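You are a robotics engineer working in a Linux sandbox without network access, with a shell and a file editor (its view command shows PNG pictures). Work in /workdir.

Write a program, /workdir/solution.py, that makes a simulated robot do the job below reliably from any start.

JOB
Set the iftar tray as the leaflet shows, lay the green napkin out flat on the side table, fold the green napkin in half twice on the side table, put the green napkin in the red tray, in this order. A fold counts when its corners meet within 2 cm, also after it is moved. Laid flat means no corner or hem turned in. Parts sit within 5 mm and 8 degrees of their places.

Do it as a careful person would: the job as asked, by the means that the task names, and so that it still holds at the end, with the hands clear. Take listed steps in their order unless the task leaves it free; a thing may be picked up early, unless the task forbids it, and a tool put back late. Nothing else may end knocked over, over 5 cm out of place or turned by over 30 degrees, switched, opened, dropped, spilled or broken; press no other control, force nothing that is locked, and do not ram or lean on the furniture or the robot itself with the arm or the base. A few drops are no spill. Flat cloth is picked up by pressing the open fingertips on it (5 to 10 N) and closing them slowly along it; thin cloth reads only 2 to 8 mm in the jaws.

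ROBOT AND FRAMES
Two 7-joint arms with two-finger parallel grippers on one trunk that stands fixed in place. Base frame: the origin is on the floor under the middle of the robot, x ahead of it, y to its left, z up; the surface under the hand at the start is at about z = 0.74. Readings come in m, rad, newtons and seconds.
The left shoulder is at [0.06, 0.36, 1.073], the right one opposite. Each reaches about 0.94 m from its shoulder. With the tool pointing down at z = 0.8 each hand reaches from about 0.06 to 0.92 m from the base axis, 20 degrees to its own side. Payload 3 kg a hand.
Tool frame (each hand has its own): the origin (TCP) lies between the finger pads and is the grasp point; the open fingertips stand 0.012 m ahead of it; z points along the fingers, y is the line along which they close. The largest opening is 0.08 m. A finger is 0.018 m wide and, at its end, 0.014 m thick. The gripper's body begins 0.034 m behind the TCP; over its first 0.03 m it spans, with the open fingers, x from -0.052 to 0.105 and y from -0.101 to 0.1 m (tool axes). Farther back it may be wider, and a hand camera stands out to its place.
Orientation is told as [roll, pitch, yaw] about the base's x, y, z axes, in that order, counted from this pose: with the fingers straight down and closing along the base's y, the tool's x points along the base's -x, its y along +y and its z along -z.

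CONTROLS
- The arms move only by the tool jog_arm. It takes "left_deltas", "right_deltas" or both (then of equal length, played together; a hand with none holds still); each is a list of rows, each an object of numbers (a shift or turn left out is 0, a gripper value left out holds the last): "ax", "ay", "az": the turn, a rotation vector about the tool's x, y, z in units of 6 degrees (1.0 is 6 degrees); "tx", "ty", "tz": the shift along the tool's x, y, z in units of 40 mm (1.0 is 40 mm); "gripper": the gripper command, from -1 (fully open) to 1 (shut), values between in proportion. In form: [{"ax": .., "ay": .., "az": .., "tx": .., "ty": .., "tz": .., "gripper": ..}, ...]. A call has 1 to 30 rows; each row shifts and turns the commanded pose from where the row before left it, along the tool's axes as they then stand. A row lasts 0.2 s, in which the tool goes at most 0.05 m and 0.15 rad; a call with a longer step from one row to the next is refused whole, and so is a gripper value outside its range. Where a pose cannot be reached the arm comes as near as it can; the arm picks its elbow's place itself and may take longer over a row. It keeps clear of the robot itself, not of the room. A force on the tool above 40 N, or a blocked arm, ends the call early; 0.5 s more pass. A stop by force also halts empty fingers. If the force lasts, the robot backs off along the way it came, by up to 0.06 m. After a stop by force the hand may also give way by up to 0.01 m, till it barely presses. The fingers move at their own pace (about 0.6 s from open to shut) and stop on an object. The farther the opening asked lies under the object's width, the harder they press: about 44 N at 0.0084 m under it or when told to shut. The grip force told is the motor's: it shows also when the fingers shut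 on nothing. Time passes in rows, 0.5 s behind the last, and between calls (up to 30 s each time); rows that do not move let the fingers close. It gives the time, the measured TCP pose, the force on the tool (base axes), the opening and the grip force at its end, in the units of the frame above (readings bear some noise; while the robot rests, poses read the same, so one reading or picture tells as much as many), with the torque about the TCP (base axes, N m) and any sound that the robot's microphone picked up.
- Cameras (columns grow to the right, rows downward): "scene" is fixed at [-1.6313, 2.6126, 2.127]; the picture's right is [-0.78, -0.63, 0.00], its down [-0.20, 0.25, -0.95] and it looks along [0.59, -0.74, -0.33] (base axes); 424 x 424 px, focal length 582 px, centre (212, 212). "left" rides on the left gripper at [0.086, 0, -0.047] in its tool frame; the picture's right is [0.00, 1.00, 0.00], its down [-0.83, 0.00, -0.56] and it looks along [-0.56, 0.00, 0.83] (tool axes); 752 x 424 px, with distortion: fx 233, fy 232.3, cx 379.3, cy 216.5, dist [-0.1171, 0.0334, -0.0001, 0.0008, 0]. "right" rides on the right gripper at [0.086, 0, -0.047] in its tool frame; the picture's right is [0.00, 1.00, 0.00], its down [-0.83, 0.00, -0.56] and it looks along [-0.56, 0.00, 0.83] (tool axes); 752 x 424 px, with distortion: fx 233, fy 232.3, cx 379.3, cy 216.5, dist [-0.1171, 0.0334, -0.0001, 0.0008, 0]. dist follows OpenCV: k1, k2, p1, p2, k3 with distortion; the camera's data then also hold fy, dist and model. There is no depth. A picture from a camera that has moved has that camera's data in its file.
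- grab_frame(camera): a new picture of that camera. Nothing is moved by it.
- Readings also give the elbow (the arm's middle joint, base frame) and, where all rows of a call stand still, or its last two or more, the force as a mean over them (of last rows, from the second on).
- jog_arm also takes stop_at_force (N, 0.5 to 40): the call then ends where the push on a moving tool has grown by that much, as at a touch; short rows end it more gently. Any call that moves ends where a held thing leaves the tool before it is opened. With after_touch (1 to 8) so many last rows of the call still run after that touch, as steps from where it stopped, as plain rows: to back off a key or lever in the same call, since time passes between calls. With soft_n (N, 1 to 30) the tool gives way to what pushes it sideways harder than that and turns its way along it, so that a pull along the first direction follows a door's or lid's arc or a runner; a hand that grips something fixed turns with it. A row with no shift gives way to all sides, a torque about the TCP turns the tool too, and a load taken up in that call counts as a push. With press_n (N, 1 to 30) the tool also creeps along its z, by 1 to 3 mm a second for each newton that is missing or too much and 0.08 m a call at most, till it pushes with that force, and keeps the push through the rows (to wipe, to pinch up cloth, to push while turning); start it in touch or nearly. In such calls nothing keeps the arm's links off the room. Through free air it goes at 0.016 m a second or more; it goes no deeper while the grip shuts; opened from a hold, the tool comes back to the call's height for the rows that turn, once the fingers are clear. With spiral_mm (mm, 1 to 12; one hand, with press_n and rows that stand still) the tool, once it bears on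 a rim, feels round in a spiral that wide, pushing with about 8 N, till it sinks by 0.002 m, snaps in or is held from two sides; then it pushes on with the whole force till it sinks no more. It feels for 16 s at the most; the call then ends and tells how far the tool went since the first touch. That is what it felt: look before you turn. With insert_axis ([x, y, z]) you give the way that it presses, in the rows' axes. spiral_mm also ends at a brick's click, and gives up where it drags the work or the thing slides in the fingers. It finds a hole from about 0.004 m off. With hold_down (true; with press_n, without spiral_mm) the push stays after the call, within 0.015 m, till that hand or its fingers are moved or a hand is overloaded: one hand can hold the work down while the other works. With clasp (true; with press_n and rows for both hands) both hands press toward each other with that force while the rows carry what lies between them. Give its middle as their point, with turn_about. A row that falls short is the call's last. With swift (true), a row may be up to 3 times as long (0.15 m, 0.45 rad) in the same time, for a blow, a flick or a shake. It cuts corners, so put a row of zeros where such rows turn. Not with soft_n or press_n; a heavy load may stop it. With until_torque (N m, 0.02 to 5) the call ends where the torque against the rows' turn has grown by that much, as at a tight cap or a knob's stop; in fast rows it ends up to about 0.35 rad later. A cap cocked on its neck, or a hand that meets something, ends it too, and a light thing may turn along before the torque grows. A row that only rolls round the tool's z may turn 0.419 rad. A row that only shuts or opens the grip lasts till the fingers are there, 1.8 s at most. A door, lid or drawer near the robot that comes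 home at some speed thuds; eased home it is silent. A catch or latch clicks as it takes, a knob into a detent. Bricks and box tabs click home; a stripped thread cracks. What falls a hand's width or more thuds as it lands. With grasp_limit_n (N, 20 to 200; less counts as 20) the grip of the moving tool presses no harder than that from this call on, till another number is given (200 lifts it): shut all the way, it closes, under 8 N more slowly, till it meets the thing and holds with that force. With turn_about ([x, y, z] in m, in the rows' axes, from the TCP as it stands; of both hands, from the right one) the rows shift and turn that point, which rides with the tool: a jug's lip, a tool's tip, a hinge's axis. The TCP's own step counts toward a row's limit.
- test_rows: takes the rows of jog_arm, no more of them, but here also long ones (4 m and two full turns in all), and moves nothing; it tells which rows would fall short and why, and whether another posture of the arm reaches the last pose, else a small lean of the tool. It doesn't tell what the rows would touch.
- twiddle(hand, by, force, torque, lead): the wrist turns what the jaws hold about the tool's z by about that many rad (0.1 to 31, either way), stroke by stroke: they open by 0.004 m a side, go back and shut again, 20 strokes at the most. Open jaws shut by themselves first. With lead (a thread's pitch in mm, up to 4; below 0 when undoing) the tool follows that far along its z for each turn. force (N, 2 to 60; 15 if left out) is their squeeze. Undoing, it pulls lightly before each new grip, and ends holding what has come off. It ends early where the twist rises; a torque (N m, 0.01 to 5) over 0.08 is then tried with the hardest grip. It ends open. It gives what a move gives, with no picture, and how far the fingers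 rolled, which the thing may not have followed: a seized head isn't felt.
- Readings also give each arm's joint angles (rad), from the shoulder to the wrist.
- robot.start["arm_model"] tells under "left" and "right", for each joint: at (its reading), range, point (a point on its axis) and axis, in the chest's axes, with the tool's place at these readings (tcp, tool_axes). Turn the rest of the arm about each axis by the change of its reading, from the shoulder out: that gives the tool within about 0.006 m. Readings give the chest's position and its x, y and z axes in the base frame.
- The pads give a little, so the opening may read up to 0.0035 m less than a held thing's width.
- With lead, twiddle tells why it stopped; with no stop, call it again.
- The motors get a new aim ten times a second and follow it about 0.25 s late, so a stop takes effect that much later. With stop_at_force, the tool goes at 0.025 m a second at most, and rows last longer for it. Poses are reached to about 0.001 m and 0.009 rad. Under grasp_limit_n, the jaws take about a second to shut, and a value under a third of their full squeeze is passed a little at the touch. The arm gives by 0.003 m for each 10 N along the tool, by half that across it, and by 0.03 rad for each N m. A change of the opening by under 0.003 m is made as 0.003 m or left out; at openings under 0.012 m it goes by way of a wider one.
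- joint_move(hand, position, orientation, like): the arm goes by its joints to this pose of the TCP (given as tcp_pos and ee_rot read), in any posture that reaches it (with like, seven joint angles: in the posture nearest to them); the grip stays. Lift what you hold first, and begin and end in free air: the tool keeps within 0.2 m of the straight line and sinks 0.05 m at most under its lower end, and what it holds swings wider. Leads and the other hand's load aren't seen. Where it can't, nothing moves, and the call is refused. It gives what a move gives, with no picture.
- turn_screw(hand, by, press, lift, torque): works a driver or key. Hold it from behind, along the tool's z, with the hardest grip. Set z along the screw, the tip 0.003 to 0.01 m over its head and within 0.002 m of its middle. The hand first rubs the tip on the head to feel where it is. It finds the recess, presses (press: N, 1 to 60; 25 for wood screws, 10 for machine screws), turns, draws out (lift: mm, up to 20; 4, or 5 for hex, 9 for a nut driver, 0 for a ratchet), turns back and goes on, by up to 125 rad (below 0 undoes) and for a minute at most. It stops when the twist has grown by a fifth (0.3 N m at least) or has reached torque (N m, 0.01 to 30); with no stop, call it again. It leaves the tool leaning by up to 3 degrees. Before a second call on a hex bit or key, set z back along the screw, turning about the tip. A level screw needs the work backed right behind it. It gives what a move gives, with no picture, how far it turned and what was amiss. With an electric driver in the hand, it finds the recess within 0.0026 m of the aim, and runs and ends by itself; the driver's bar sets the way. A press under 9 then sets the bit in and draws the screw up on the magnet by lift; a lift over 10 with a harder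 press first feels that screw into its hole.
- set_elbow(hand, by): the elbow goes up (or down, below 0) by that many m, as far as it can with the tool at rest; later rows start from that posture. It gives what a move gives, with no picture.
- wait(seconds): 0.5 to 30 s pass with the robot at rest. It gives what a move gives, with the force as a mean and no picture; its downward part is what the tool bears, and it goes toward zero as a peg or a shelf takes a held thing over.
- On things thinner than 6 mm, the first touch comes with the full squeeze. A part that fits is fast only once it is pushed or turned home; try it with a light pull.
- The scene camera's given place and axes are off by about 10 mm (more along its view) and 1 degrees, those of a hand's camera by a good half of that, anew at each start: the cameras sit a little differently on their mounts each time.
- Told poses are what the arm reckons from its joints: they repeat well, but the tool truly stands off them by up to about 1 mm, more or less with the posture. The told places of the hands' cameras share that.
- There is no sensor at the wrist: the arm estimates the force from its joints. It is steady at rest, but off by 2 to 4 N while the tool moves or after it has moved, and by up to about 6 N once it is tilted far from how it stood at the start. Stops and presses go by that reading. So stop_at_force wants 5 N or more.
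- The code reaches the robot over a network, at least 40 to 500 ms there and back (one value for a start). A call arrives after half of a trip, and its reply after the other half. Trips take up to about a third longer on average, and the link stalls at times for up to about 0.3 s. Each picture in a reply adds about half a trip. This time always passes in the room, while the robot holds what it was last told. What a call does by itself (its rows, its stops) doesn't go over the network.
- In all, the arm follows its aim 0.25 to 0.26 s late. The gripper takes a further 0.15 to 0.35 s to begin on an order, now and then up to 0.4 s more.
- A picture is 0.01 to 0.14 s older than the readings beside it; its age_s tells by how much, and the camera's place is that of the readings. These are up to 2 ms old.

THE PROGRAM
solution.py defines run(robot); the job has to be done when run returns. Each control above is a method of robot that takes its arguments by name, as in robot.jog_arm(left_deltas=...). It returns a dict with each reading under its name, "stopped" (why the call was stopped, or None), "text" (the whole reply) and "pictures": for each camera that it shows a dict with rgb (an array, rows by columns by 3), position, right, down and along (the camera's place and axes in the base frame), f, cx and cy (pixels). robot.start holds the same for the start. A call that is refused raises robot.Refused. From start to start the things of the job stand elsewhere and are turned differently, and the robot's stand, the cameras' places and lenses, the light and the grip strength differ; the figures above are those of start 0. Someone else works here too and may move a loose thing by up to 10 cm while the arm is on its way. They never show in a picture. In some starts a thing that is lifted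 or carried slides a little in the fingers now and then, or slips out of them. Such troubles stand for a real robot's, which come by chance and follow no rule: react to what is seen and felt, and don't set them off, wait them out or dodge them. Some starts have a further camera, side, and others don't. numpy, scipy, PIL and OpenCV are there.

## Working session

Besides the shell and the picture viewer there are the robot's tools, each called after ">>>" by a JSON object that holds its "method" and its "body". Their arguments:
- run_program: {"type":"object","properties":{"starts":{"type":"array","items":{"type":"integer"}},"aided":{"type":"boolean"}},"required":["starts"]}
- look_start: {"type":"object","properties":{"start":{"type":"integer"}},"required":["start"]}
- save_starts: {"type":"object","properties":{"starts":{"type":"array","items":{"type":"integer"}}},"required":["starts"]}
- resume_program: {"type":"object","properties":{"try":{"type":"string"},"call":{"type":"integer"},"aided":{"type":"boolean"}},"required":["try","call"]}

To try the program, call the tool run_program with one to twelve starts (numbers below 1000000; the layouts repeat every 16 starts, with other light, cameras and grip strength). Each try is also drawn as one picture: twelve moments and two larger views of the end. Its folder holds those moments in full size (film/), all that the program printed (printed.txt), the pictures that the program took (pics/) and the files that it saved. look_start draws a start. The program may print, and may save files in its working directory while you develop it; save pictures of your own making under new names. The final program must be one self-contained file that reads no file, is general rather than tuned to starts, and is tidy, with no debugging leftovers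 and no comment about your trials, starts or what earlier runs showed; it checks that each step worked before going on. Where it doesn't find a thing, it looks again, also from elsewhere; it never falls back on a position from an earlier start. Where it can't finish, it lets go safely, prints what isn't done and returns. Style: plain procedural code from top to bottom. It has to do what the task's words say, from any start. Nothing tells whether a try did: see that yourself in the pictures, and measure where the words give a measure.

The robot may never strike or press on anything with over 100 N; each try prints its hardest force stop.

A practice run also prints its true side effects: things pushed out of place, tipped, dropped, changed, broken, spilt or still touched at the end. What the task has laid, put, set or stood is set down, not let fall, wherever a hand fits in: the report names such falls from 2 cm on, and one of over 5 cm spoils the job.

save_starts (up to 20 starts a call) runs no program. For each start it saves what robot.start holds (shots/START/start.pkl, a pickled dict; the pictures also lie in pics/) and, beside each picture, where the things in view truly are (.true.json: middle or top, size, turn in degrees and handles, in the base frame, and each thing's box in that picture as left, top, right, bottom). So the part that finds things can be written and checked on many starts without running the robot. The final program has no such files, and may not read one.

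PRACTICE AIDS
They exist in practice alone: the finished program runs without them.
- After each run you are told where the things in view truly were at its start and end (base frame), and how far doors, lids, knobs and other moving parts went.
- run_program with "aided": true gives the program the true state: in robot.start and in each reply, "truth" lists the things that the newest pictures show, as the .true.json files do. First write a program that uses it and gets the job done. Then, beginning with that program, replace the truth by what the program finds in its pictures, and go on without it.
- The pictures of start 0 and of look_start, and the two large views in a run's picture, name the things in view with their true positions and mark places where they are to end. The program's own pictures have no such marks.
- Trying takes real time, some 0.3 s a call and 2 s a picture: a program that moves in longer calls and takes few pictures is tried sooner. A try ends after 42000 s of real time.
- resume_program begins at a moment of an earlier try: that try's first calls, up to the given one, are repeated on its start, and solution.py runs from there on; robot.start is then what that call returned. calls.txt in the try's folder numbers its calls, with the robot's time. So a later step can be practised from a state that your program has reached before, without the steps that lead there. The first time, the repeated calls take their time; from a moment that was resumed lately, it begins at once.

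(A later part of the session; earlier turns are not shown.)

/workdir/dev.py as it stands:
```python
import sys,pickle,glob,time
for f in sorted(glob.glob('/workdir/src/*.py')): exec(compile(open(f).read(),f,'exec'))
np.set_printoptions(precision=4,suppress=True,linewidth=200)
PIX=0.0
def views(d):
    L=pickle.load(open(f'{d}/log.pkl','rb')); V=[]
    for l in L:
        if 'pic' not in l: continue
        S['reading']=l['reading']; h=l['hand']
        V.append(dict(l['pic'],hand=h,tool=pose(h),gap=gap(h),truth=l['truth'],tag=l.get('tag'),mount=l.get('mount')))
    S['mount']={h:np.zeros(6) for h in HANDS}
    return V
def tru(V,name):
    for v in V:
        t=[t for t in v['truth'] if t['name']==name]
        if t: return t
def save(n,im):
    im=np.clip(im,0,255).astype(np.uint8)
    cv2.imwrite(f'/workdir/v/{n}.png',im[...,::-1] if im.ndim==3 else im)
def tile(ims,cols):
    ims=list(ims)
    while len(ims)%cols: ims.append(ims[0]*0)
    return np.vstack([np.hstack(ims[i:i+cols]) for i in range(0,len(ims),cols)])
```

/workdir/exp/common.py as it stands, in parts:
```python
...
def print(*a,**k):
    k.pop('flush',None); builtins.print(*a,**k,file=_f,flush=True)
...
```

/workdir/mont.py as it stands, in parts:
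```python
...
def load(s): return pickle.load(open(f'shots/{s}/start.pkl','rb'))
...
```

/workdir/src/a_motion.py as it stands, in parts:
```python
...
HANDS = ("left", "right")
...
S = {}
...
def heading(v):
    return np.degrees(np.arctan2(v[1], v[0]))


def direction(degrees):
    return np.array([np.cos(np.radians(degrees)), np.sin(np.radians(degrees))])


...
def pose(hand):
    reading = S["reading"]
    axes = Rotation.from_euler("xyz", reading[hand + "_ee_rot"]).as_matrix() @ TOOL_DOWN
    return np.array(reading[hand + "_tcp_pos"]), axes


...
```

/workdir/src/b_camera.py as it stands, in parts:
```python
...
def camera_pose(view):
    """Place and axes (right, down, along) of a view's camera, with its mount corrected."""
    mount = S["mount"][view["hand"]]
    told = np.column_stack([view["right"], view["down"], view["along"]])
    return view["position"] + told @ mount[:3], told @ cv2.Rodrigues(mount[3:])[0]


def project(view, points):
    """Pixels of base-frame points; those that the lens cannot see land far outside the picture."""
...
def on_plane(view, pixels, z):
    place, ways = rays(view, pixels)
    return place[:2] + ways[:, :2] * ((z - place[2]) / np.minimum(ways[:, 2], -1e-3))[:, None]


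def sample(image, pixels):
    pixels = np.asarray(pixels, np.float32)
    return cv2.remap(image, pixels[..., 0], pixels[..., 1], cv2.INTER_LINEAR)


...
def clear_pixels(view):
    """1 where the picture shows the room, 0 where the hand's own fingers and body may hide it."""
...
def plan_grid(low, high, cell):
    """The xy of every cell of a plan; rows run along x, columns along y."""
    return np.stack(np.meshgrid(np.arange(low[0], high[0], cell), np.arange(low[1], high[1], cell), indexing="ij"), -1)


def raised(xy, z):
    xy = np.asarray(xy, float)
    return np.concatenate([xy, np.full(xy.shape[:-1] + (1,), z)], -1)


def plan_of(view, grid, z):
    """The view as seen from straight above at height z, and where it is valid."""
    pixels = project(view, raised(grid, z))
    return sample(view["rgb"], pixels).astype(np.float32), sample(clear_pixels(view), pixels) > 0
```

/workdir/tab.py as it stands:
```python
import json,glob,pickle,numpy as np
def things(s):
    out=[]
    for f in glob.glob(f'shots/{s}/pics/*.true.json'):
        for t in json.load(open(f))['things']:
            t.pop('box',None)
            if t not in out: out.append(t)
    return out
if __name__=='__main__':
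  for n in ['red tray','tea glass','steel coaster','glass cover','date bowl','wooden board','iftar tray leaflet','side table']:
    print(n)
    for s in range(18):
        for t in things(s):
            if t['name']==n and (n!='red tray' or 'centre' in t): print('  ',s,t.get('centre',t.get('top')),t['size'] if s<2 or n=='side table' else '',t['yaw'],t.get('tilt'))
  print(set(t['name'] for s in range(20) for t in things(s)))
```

View /workdir/v/a.png

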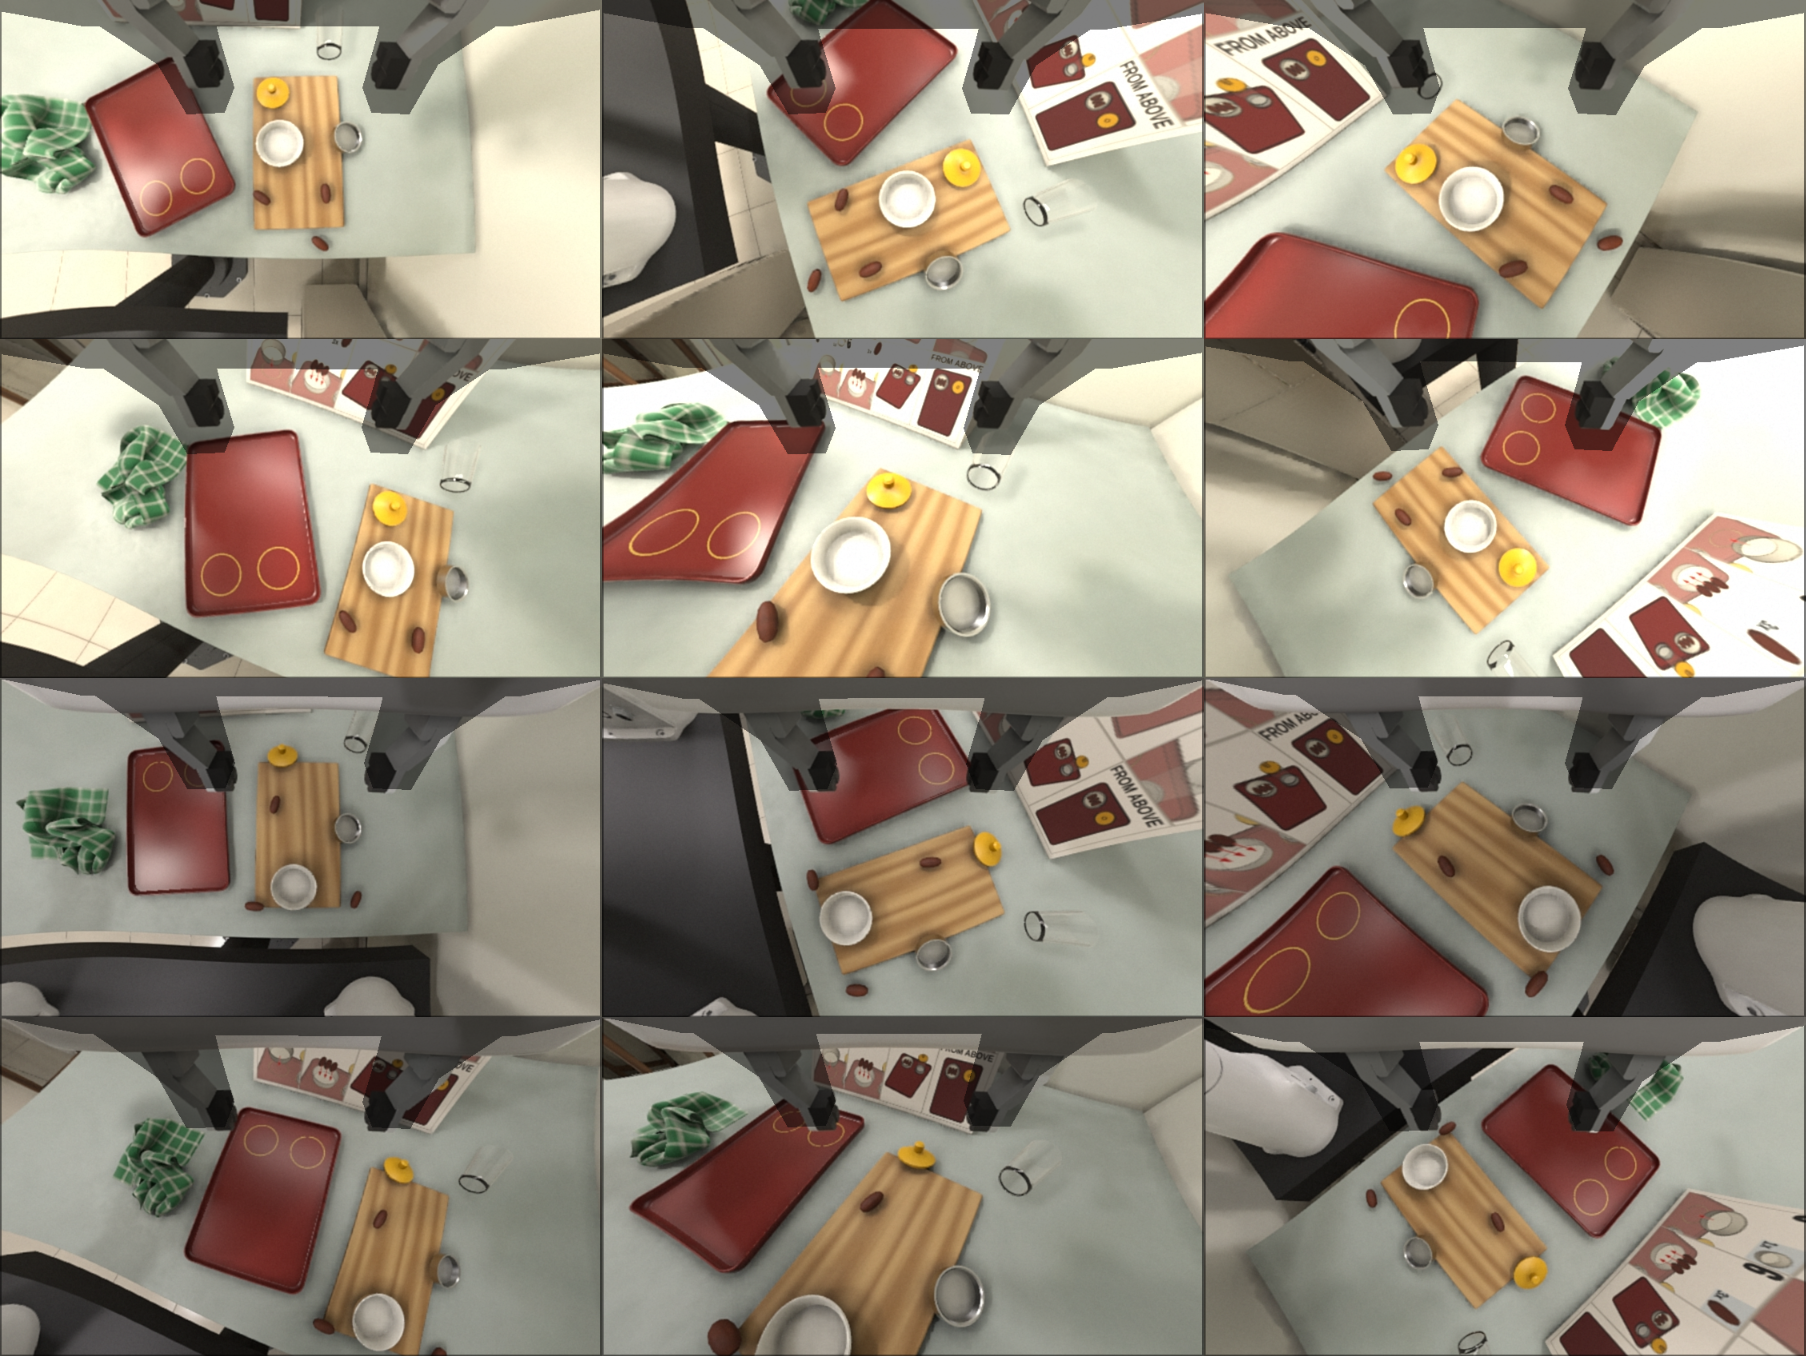

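```bash
cd /workdir && cat > src/c_tray.py <<'E'


# ---------------------------------------------------------------- the tray and its two rings

TABLE_Z = 0.74
TRAY_Z = 0.744
RING_RADIUS = 0.0335
RING_SPACING = 0.097
RING_OFFSET = 0.105    # from the tray's middle to the line through both rings


def is_red(rgb):
    r, g, b = np.moveaxis(rgb.astype(np.float32), -1, 0)
    return (r > 1.22 * g + 4) & (g - b < 0.36 * (r - g) + 0.12 * g)


def yellowness(view):
    if "yellowness" not in view:
        rgb = view["rgb"].astype(np.float32)
        view["yellowness"] = rgb[..., 1] - rgb[..., 2]
    return view["yellowness"]


def circle(count):
    return direction(np.arange(count) * 360.0 / count).T


def ring_kernel(radius, width, cell):
    """Answers to a thin bright circle, and not to the edge of a disc."""
    reach = int((radius + 4 * width) / cell)
    off = (np.hypot(*np.mgrid[-reach:reach + 1, -reach:reach + 1]) * cell - radius) / width
    kernel = (1 - off ** 2) * np.exp(-off ** 2 / 2)
    return ((kernel - kernel.mean()) / np.abs(kernel).sum()).astype(np.float32)


def peaks(score, count, spacing):
    """The cells of the highest local maxima, best first."""
    cells = np.argwhere((score == ndimage.maximum_filter(score, spacing)) & (score > 0))
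    return [tuple(c) for c in cells[np.argsort(-score[tuple(cells.T)])[:count]]]


def ring_pixels(view, centre, reach=0.007):
    """Pixels on the middle line of the printed ring near centre."""
    radii = RING_RADIUS + np.arange(-reach - 0.003, reach + 0.00301, 0.00025)
    spokes = circle(72)
    pixels = project(view, raised(centre + spokes[:, None] * radii[None, :, None], TRAY_Z))
    ridge = -ndimage.gaussian_filter1d(sample(yellowness(view), pixels), 5, axis=1, order=2, mode="nearest") * 25
    top = ridge[:, 12:-12].argmax(1) + 12
    rows = np.arange(len(spokes))
    colours = sample(view["rgb"], pixels).astype(np.float32)
    good = is_red(colours[:, :6].mean(1)) & is_red(colours[:, -6:].mean(1)) & sample(clear_pixels(view), pixels).all(1)
    good &= ridge[rows, top] > max(3.0, 0.4 * np.percentile(ridge[rows, top], 75))
    return pixels[rows, top][good]


def fit_circle(points, start, radius):
    return least_squares(lambda c: np.linalg.norm(points - c, axis=1) - radius, start, loss="soft_l1", f_scale=0.001).x


def rings_in(view):
    """Centres of the printed rings that the view shows, and the red cells around them."""
    middle = camera_pose(view)[0][:2]
    grid = plan_grid(middle - 0.55, middle + 0.55, 0.002)
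    rgb, valid = plan_of(view, grid, TRAY_Z)
    red = is_red(cv2.blur(rgb, (3, 3))) & valid
    score = cv2.filter2D((rgb[..., 1] - rgb[..., 2]) * valid, -1, ring_kernel(RING_RADIUS, 0.003, 0.002))
    score *= cv2.blur(red.astype(np.float32), (17, 17)) > 0.6
    rings = []
    for cell in peaks(score, 4, 25):
        pixels = ring_pixels(view, grid[cell])
        if len(pixels) >= 36:
            rings.append(fit_circle(on_plane(view, pixels, TRAY_Z), grid[cell], RING_RADIUS))
    return rings, grid[red]
E
cat > t3.py <<'E'
from dev import *
import dev
for s in (1,6,8,9):
  V=views(f'runs/003_start{s}')
  T=tru(V,'red tray')[0]; c=np.array(T['centre'][:2]); ex=direction(T['yaw']); ey=direction(T['yaw']+90)
  for h in HANDS:
    obs=[]
    for v in V:
        if v['hand']!=h: continue
        t=time.time(); R,red=rings_in(v)
        for r in R: obs.append((v,int((r-c)@ex>0),ring_pixels(v,r)))
    def res(x):
        S['mount'][h]=x[:6]
        return np.concatenate([(np.linalg.norm(on_plane(v,p,TRAY_Z+x[12])-x[6+2*k:8+2*k],axis=1)-x[10+k])*1000 for v,k,p in obs]+[x[:6]*30,[x[12]*w]])
    for dev.PIX,w in ((0,1e6),(0.5,1e6),(0.5,1)):
        r=least_squares(res,np.r_[np.zeros(6),c+0.105*ey-0.048*ex,c+0.105*ey+0.048*ex,0.033,0.033,0],loss='soft_l1',f_scale=0.5,x_scale=0.01); x=r.x
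        print(s,h,len(obs),np.sqrt(np.mean(r.fun**2)).round(3),x[:6],np.array([[(x[6+2*k:8+2*k]-c)@e for e in (ex,ey)] for k in (0,1)]).ravel(),x[10:])
E
python3 t3.py
```

```text
1 left 6 0.199 [ 0.0027  0.0055 -0.0005 -0.0086  0.0003  0.0014] [-0.0453  0.0984  0.0527  0.0983] [0.0339 0.0339 0.    ]
1 left 6 0.198 [ 0.0017  0.0043 -0.0002 -0.0095  0.0003  0.0023] [-0.0452  0.0981  0.0527  0.0978] [0.0339 0.0339 0.    ]
1 left 6 0.197 [ 0.0016  0.0044  0.0001 -0.0096  0.0005  0.0027] [-0.0456  0.0977  0.0521  0.0975] [0.0338 0.0338 0.0004]
1 right 11 0.232 [-0.0016  0.0006  0.001  -0.0048  0.0061 -0.0112] [-0.0449  0.0965  0.0531  0.0964] [ 0.0338  0.0338 -0.    ]
1 right 11 0.23 [-0.002   0.0003  0.0009 -0.0035  0.0053 -0.0111] [-0.045   0.0965  0.0531  0.0964] [ 0.0338  0.0338 -0.    ]
1 right 11 0.209 [-0.002  -0.      0.0018 -0.0038  0.0052 -0.0114] [-0.0451  0.0965  0.053   0.0965] [ 0.0338  0.0339 -0.0011]
6 left 3 0.152 [ 0.0004 -0.0055  0.0121  0.0022 -0.0027 -0.001 ] [-0.045   0.0947  0.0526  0.0954] [0.0337 0.0337 0.    ]
6 left 3 0.151 [-0.0008 -0.0053  0.0137  0.0018 -0.0022 -0.0012] [-0.0454  0.0927  0.0519  0.0933] [0.0336 0.0336 0.    ]
6 left 3 0.148 [-0.0074  0.001   0.0027  0.0023 -0.0015 -0.0056] [-0.0484  0.0883  0.0468  0.0894] [0.0328 0.0329 0.0185]
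6 right 11 0.222 [-0.0007  0.0007  0.0019 -0.0121 -0.0047 -0.0067] [-0.0467  0.0962  0.0511  0.0967] [0.0337 0.0337 0.    ]
6 right 11 0.204 [-0.001   0.0005  0.0018 -0.0108 -0.0057 -0.0065] [-0.0467  0.0961  0.0511  0.0967] [0.0337 0.0337 0.    ]
6 right 11 0.202 [-0.0011  0.0006  0.0017 -0.0106 -0.0056 -0.0063] [-0.0467  0.0962  0.0511  0.0967] [0.0337 0.0337 0.0002]
8 left 4 0.277 [-0.0009  0.0079 -0.0118  0.0039 -0.0155  0.003 ] [-0.0459  0.0964  0.052   0.0964] [0.0338 0.0337 0.    ]
8 left 4 0.278 [-0.0015  0.0075 -0.0121  0.0046 -0.0157  0.004 ] [-0.0459  0.0966  0.0521  0.0965] [0.0339 0.0337 0.    ]
8 left 4 0.278 [-0.0013  0.0076 -0.0124  0.0046 -0.0156  0.0039] [-0.0457  0.0964  0.0522  0.0963] [0.0339 0.0337 0.0004]
8 right 10 0.288 [ 0.0008 -0.0062  0.0027  0.0008 -0.0048 -0.0082] [-0.0461  0.0963  0.0519  0.0962] [ 0.0338  0.0338 -0.    ]
8 right 10 0.251 [ 0.0003 -0.0064  0.0027  0.0023 -0.0053 -0.0078] [-0.0461  0.0963  0.0518  0.0961] [ 0.0338  0.0338 -0.    ]
8 right 10 0.235 [ 0.0002 -0.0076  0.0036 -0.0001 -0.0049 -0.0075] [-0.046   0.0963  0.0521  0.0961] [ 0.0338  0.0338 -0.0011]
9 left 5 0.214 [-0.0023  0.0004  0.015  -0.0046  0.0098  0.0031] [-0.0542  0.0953  0.0411  0.0959] [0.0328 0.0329 0.    ]
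9 left 5 0.217 [-0.0032 -0.0007  0.0133 -0.0048  0.0094  0.0053] [-0.0524  0.0951  0.0434  0.0955] [0.033 0.033 0.   ]
9 left 5 0.216 [-0.0033 -0.0005  0.0108 -0.0043  0.0093  0.0075] [-0.051   0.0948  0.0452  0.0951] [0.0331 0.0332 0.0011]
9 right 10 0.314 [ 0.0031  0.0028 -0.0159  0.0016 -0.0059 -0.0047] [-0.0454  0.0959  0.0524  0.0955] [ 0.0337  0.0338 -0.    ]
9 right 10 0.311 [ 0.0026  0.0024 -0.016   0.0028 -0.0066 -0.0045] [-0.0455  0.0959  0.0523  0.0956] [ 0.0337  0.0338 -0.    ]
9 right 10 0.262 [ 0.0026  0.0018 -0.0142  0.0023 -0.0066 -0.0046] [-0.0457  0.096   0.0523  0.0958] [ 0.0338  0.0338 -0.0023]
```

```bash
cd /workdir
sed -i 's/ - PIX/ - 0.5/g' src/b_camera.py
python3 - <<'E'
import re
p='/workdir/src/c_tray.py'; s=open(p).read()
s=s.replace('''RING_RADIUS = 0.0335
RING_SPACING = 0.097
RING_OFFSET = 0.105    # from the tray's middle to the line through both rings
''','''RING_RADIUS = 0.0338
# Places on the tray as the leaflet shows it from above: x to the right, y toward the rings.
BOWL_RING = np.array([-0.046, 0.096])
GLASS_RING = np.array([0.052, 0.096])
FREE_END = np.array([0.0, -0.055])
TRAY_HALF = np.array([0.11, 0.16])
''')
s+='''

def placed(frame, points):
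    """Base xy of points given in a frame (x, y, heading of its first axis)."""
    return frame[:2] + np.asarray(points) @ np.array([direction(frame[2]), direction(frame[2] + 90)])


def within(frame, points):
    return (np.asarray(points) - frame[:2]) @ np.array([direction(frame[2]), direction(frame[2] + 90)]).T


def tray_from_rings(view):
    """The frame of the empty tray, or None if the view does not show both rings."""
    rings, red = rings_in(view)
    best, most = None, 3000
    for bowl in rings:
        for glass in rings:
            if abs(np.linalg.norm(glass - bowl) - (GLASS_RING - BOWL_RING)[0]) < 0.012:
                frame = np.array([0.0, 0.0, heading(glass - bowl)])
                frame[:2] = (bowl + glass) / 2 - placed(frame, (BOWL_RING + GLASS_RING) / 2)
                inside = (np.abs(within(frame, red)) < TRAY_HALF).all(1).sum()
                if inside > most:
                    best, most = frame, inside
    return best


def fit_mount(hand, views, tray):
    """Fit the camera's mount and the tray's frame to the rings in the views. Gives the frame and the misfit."""
    seen = []
    for view in views:
        for centre in rings_in(view)[0]:
            ring = min((BOWL_RING, GLASS_RING), key=lambda r: np.linalg.norm(placed(tray, r) - centre))
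            seen.append((view, ring, ring_pixels(view, centre)))
    if len(seen) < 6:
        return tray, np.inf

    def misfit(x):
        S["mount"][hand] = x[:6].copy()
        radii = [np.linalg.norm(on_plane(view, pixels, TRAY_Z) - placed(x[6:], ring), axis=1) for view, ring, pixels in seen]
        return np.concatenate([np.concatenate(radii) - RING_RADIUS, 0.1 * x[:6]])

    fit = least_squares(misfit, np.r_[S["mount"][hand], tray], loss="soft_l1", f_scale=0.0005, x_scale=[0.01] * 8 + [1])
    return fit.x[6:], float(np.sqrt(np.mean(misfit(fit.x) ** 2)))
'''
open(p,'w').write(s)
E
cat > t3.py <<'E'
from dev import *
ims=[]
for s in (9,1):
  V=[v for v in views(f'runs/003_start{s}') if v['hand']=='right']
  f=[tray_from_rings(v) for v in V]; f=[x for x in f if x is not None][0]
  print(fit_mount('right',V,f),S['mount'])
  Lf=tru(V,'iftar tray leaflet')[0]; fr=np.r_[Lf['centre'][:2],Lf['yaw']]
  g=plan_grid([-0.02,-0.25],[0.32,0.25],0.001)
  def rect(v,d,lean):
    P=np.concatenate([placed(fr,np.stack([g[...,1],d+g[...,0]*np.sin(np.radians(lean))],-1)),0.74+g[...,:1]*np.cos(np.radians(lean))],-1)
    px=project(v,P); return sample(v['rgb'],px).astype(np.float32),sample(clear_pixels(v),px)>0
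  def sc(x):
    R=[rect(v,x[0]/1000,x[1]) for v in V]; t=0
    R=[(a.mean(2)-cv2.GaussianBlur(a.mean(2),(0,0),6),m&(abs(g[...,1])<0.2)&(g[...,0]>0.01)&(g[...,0]<0.28)) for a,m in R]
    for i in range(len(R)):
        for j in range(i):
            m=R[i][1]&R[j][1]
            if m.sum()>3000: t+=np.corrcoef(R[i][0][m],R[j][0][m])[0,1]
    return -t
  from scipy.optimize import minimize
  r=minimize(sc,[-95,28],method='Nelder-Mead',options=dict(xatol=0.2,fatol=0.01)); print(r.x,r.fun)
  R=[rect(v,r.x[0]/1000,r.x[1]) for v in V]
  ims.append(cv2.resize((sum(a*m[...,None] for a,m in R)/np.maximum(1,sum(m[...,None]*1 for a,m in R)))[::-1],None,fx=1.6,fy=1.6))
save('a',tile(ims,2))
E
python3 t3.py
```

```text
(array([  0.4638,   0.047 , -85.1824]), 0.0003160699403227126) {'left': array([0., 0., 0., 0., 0., 0.]), 'right': array([ 0.0028,  0.0024, -0.0163,  0.0025, -0.0069, -0.0045])}
[-103.6795   32.6488] -8.55056066085026
(array([  0.5293,  -0.2461, -99.05  ]), 0.00023247725046075476) {'left': array([0., 0., 0., 0., 0., 0.]), 'right': array([-0.0021,  0.0003,  0.001 , -0.0034,  0.0054, -0.011 ])}
[-99.9495  29.7582] -14.181841137263719
```

View /workdir/v/a.png

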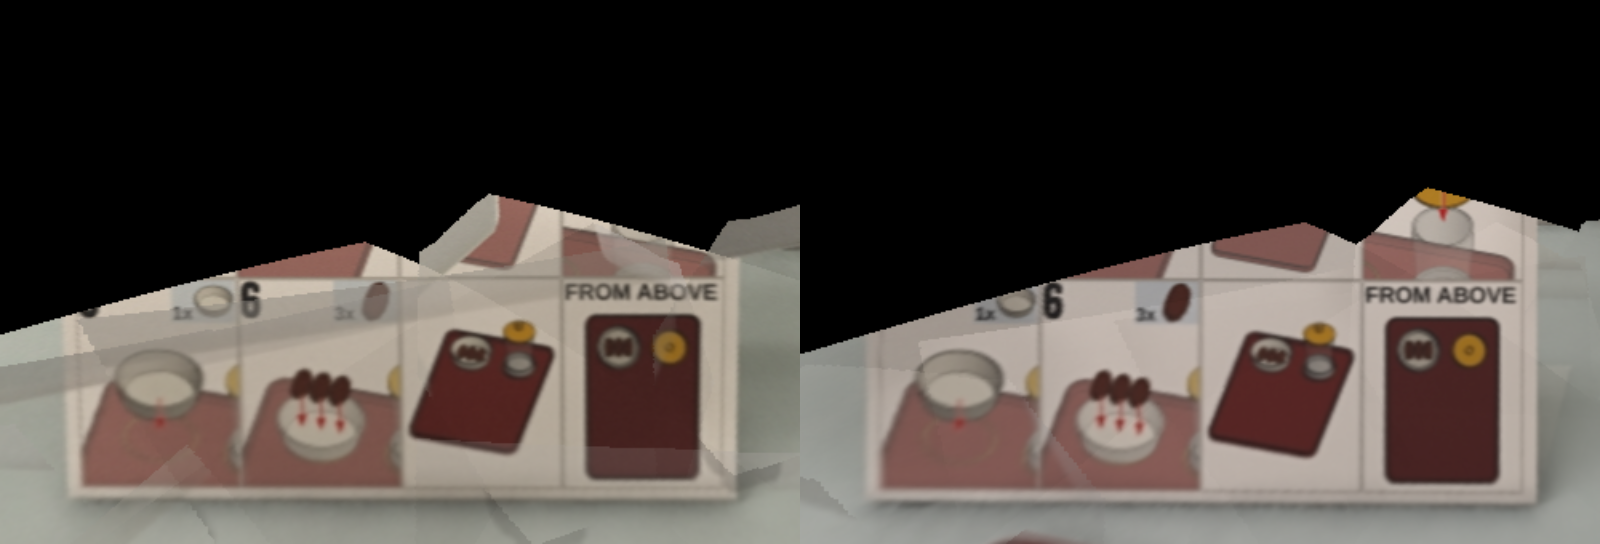

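```bash
cd /workdir && cat > t3.py <<'E'
from dev import *
L=pickle.load(open('runs/002_start0/log.pkl','rb')); V=[]
for h,rd,r in L:
    S['reading']=rd
    if h=='right': V.append(dict(r['pictures'][h],hand=h,tool=pose(h),gap=0.08,truth=r['truth']))
S['mount']={h:np.zeros(6) for h in HANDS}
print(fit_mount('right',V,tray_from_rings(V[0])),S['mount'])
Lf=tru(V,'iftar tray leaflet')[0]; fr=np.r_[Lf['centre'][:2],Lf['yaw']]
def rect(v,g,d=-0.096,lean=28):
    P=np.concatenate([placed(fr,np.stack([g[...,1],d+g[...,0]*np.sin(np.radians(lean))],-1)),0.74+g[...,:1]*np.cos(np.radians(lean))],-1)
    px=project(v,P).astype(np.float32); return cv2.remap(v['rgb'],px[...,0],px[...,1],cv2.INTER_CUBIC)[::-1].copy()
a=rect(V[5],plan_grid([0,-0.22],[0.3,0.22],0.0005))
for x in np.arange(-0.2,0.21,0.05):
    for y in np.arange(0,0.3,0.05): cv2.circle(a,(int((x+0.22)*2000),int(600-y*2000)),2,(0,0,255),-1)
g=plan_grid([0.005,0.10],[0.125,0.2],0.0002)
b=rect(V[3],g)[:600]; c=rect(V[2],g)[:600]
save('a',np.hstack([a,b,c]))
E
python3 t3.py
```

```text
(array([  0.551 ,  -0.0327, -87.1555]), 0.0010939568960344212) {'left': array([0., 0., 0., 0., 0., 0.]), 'right': array([ 0.2171, -0.0047,  0.0013,  0.0038,  0.0091,  0.0024])}
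```

View /workdir/v/a.png

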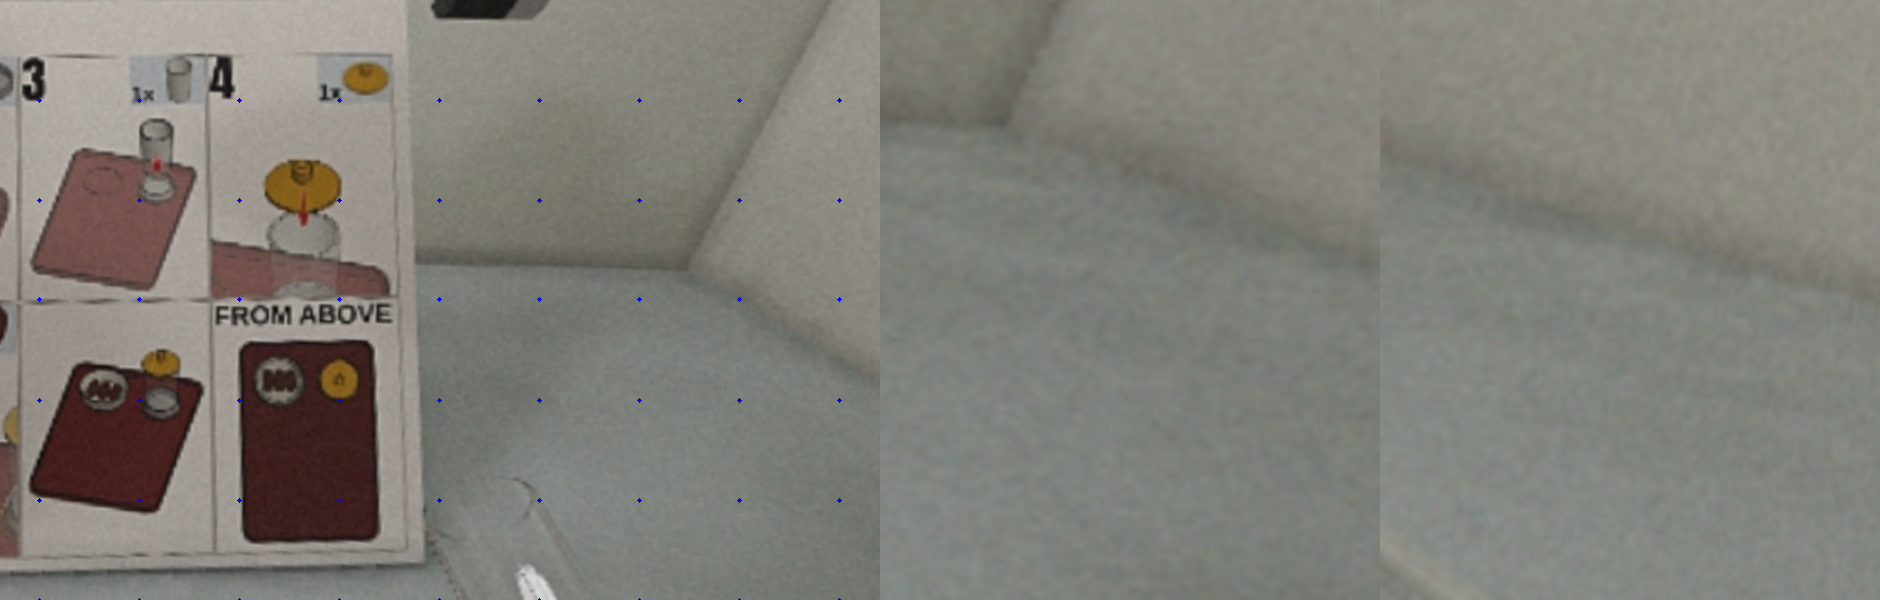

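```bash
cd /workdir && python3 - <<'E'
p='/workdir/src/c_tray.py'; s=open(p).read()
s=s.replace("return np.concatenate([np.concatenate(radii) - RING_RADIUS, 0.1 * x[:6]])","return np.concatenate([np.concatenate(radii) - RING_RADIUS, np.repeat(0.02 * x[:6], 25)])")
open(p,'w').write(s)
E
sed -i "s/^print(fit_mount.*/print(fit_mount('right',[V[0],V[6],V[7],V[8]],tray_from_rings(V[0])),S['mount'])/" t3.py; python3 t3.py
```

```text
(array([  0.5493,  -0.2413, -87.4058]), 0.00046460162857828516) {'left': array([0., 0., 0., 0., 0., 0.]), 'right': array([ 0.0073, -0.0048,  0.0008,  0.0101,  0.0114,  0.0057])}
```

View /workdir/v/a.png

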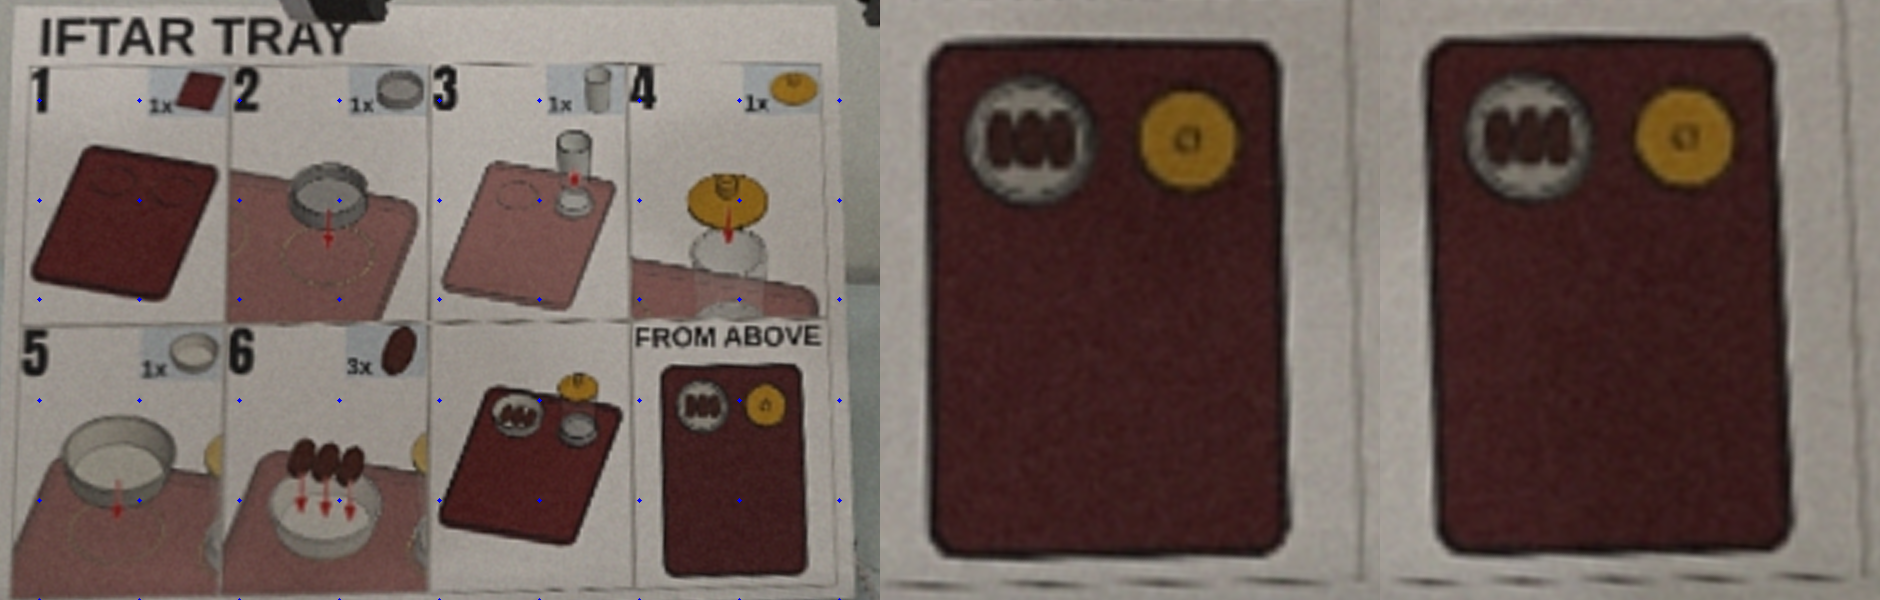

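```bash
cd /workdir && python3 -c "
from tab import *
for s in range(16): print(s,[(t['tilt'],t['foot_top_z']) for t in things(s) if t['name']=='date'])
"
```

```text
0 [(180, [0.74, 0.757]), (0, [0.75, 0.767]), (180, [0.74, 0.757])]
1 [(27, [0.737, 0.769]), (0, [0.75, 0.767]), (0, [0.75, 0.767])]
2 [(0, [0.75, 0.767]), (180, [0.74, 0.757]), (0, [0.75, 0.767])]
3 [(0, [0.75, 0.767])]
4 [(0, [0.75, 0.767]), (90, [0.74, 0.758]), (0, [0.75, 0.767])]
5 [(0, [0.75, 0.767]), (0, [0.75, 0.767]), (0, [0.75, 0.767])]
6 [(0, [0.75, 0.767]), (90, [0.74, 0.758]), (0, [0.75, 0.767])]
7 [(0, [0.75, 0.767]), (0, [0.75, 0.767]), (0, [0.75, 0.767])]
8 [(0, [0.75, 0.767]), (180, [0.74, 0.757]), (0, [0.75, 0.767])]
9 [(0, [0.75, 0.767]), (0, [0.75, 0.767]), (180, [0.74, 0.757])]
10 [(42, [0.734, 0.774]), (0, [0.75, 0.767]), (0, [0.75, 0.767])]
11 [(180, [0.74, 0.757]), (0, [0.75, 0.767]), (90, [0.74, 0.758])]
12 [(0, [0.75, 0.767]), (0, [0.75, 0.767]), (0, [0.75, 0.767])]
13 [(0, [0.75, 0.767]), (0, [0.75, 0.767]), (0, [0.75, 0.767])]
14 [(0, [0.75, 0.767]), (0, [0.75, 0.767])]
15 [(90, [0.74, 0.758]), (0, [0.75, 0.767])]
```

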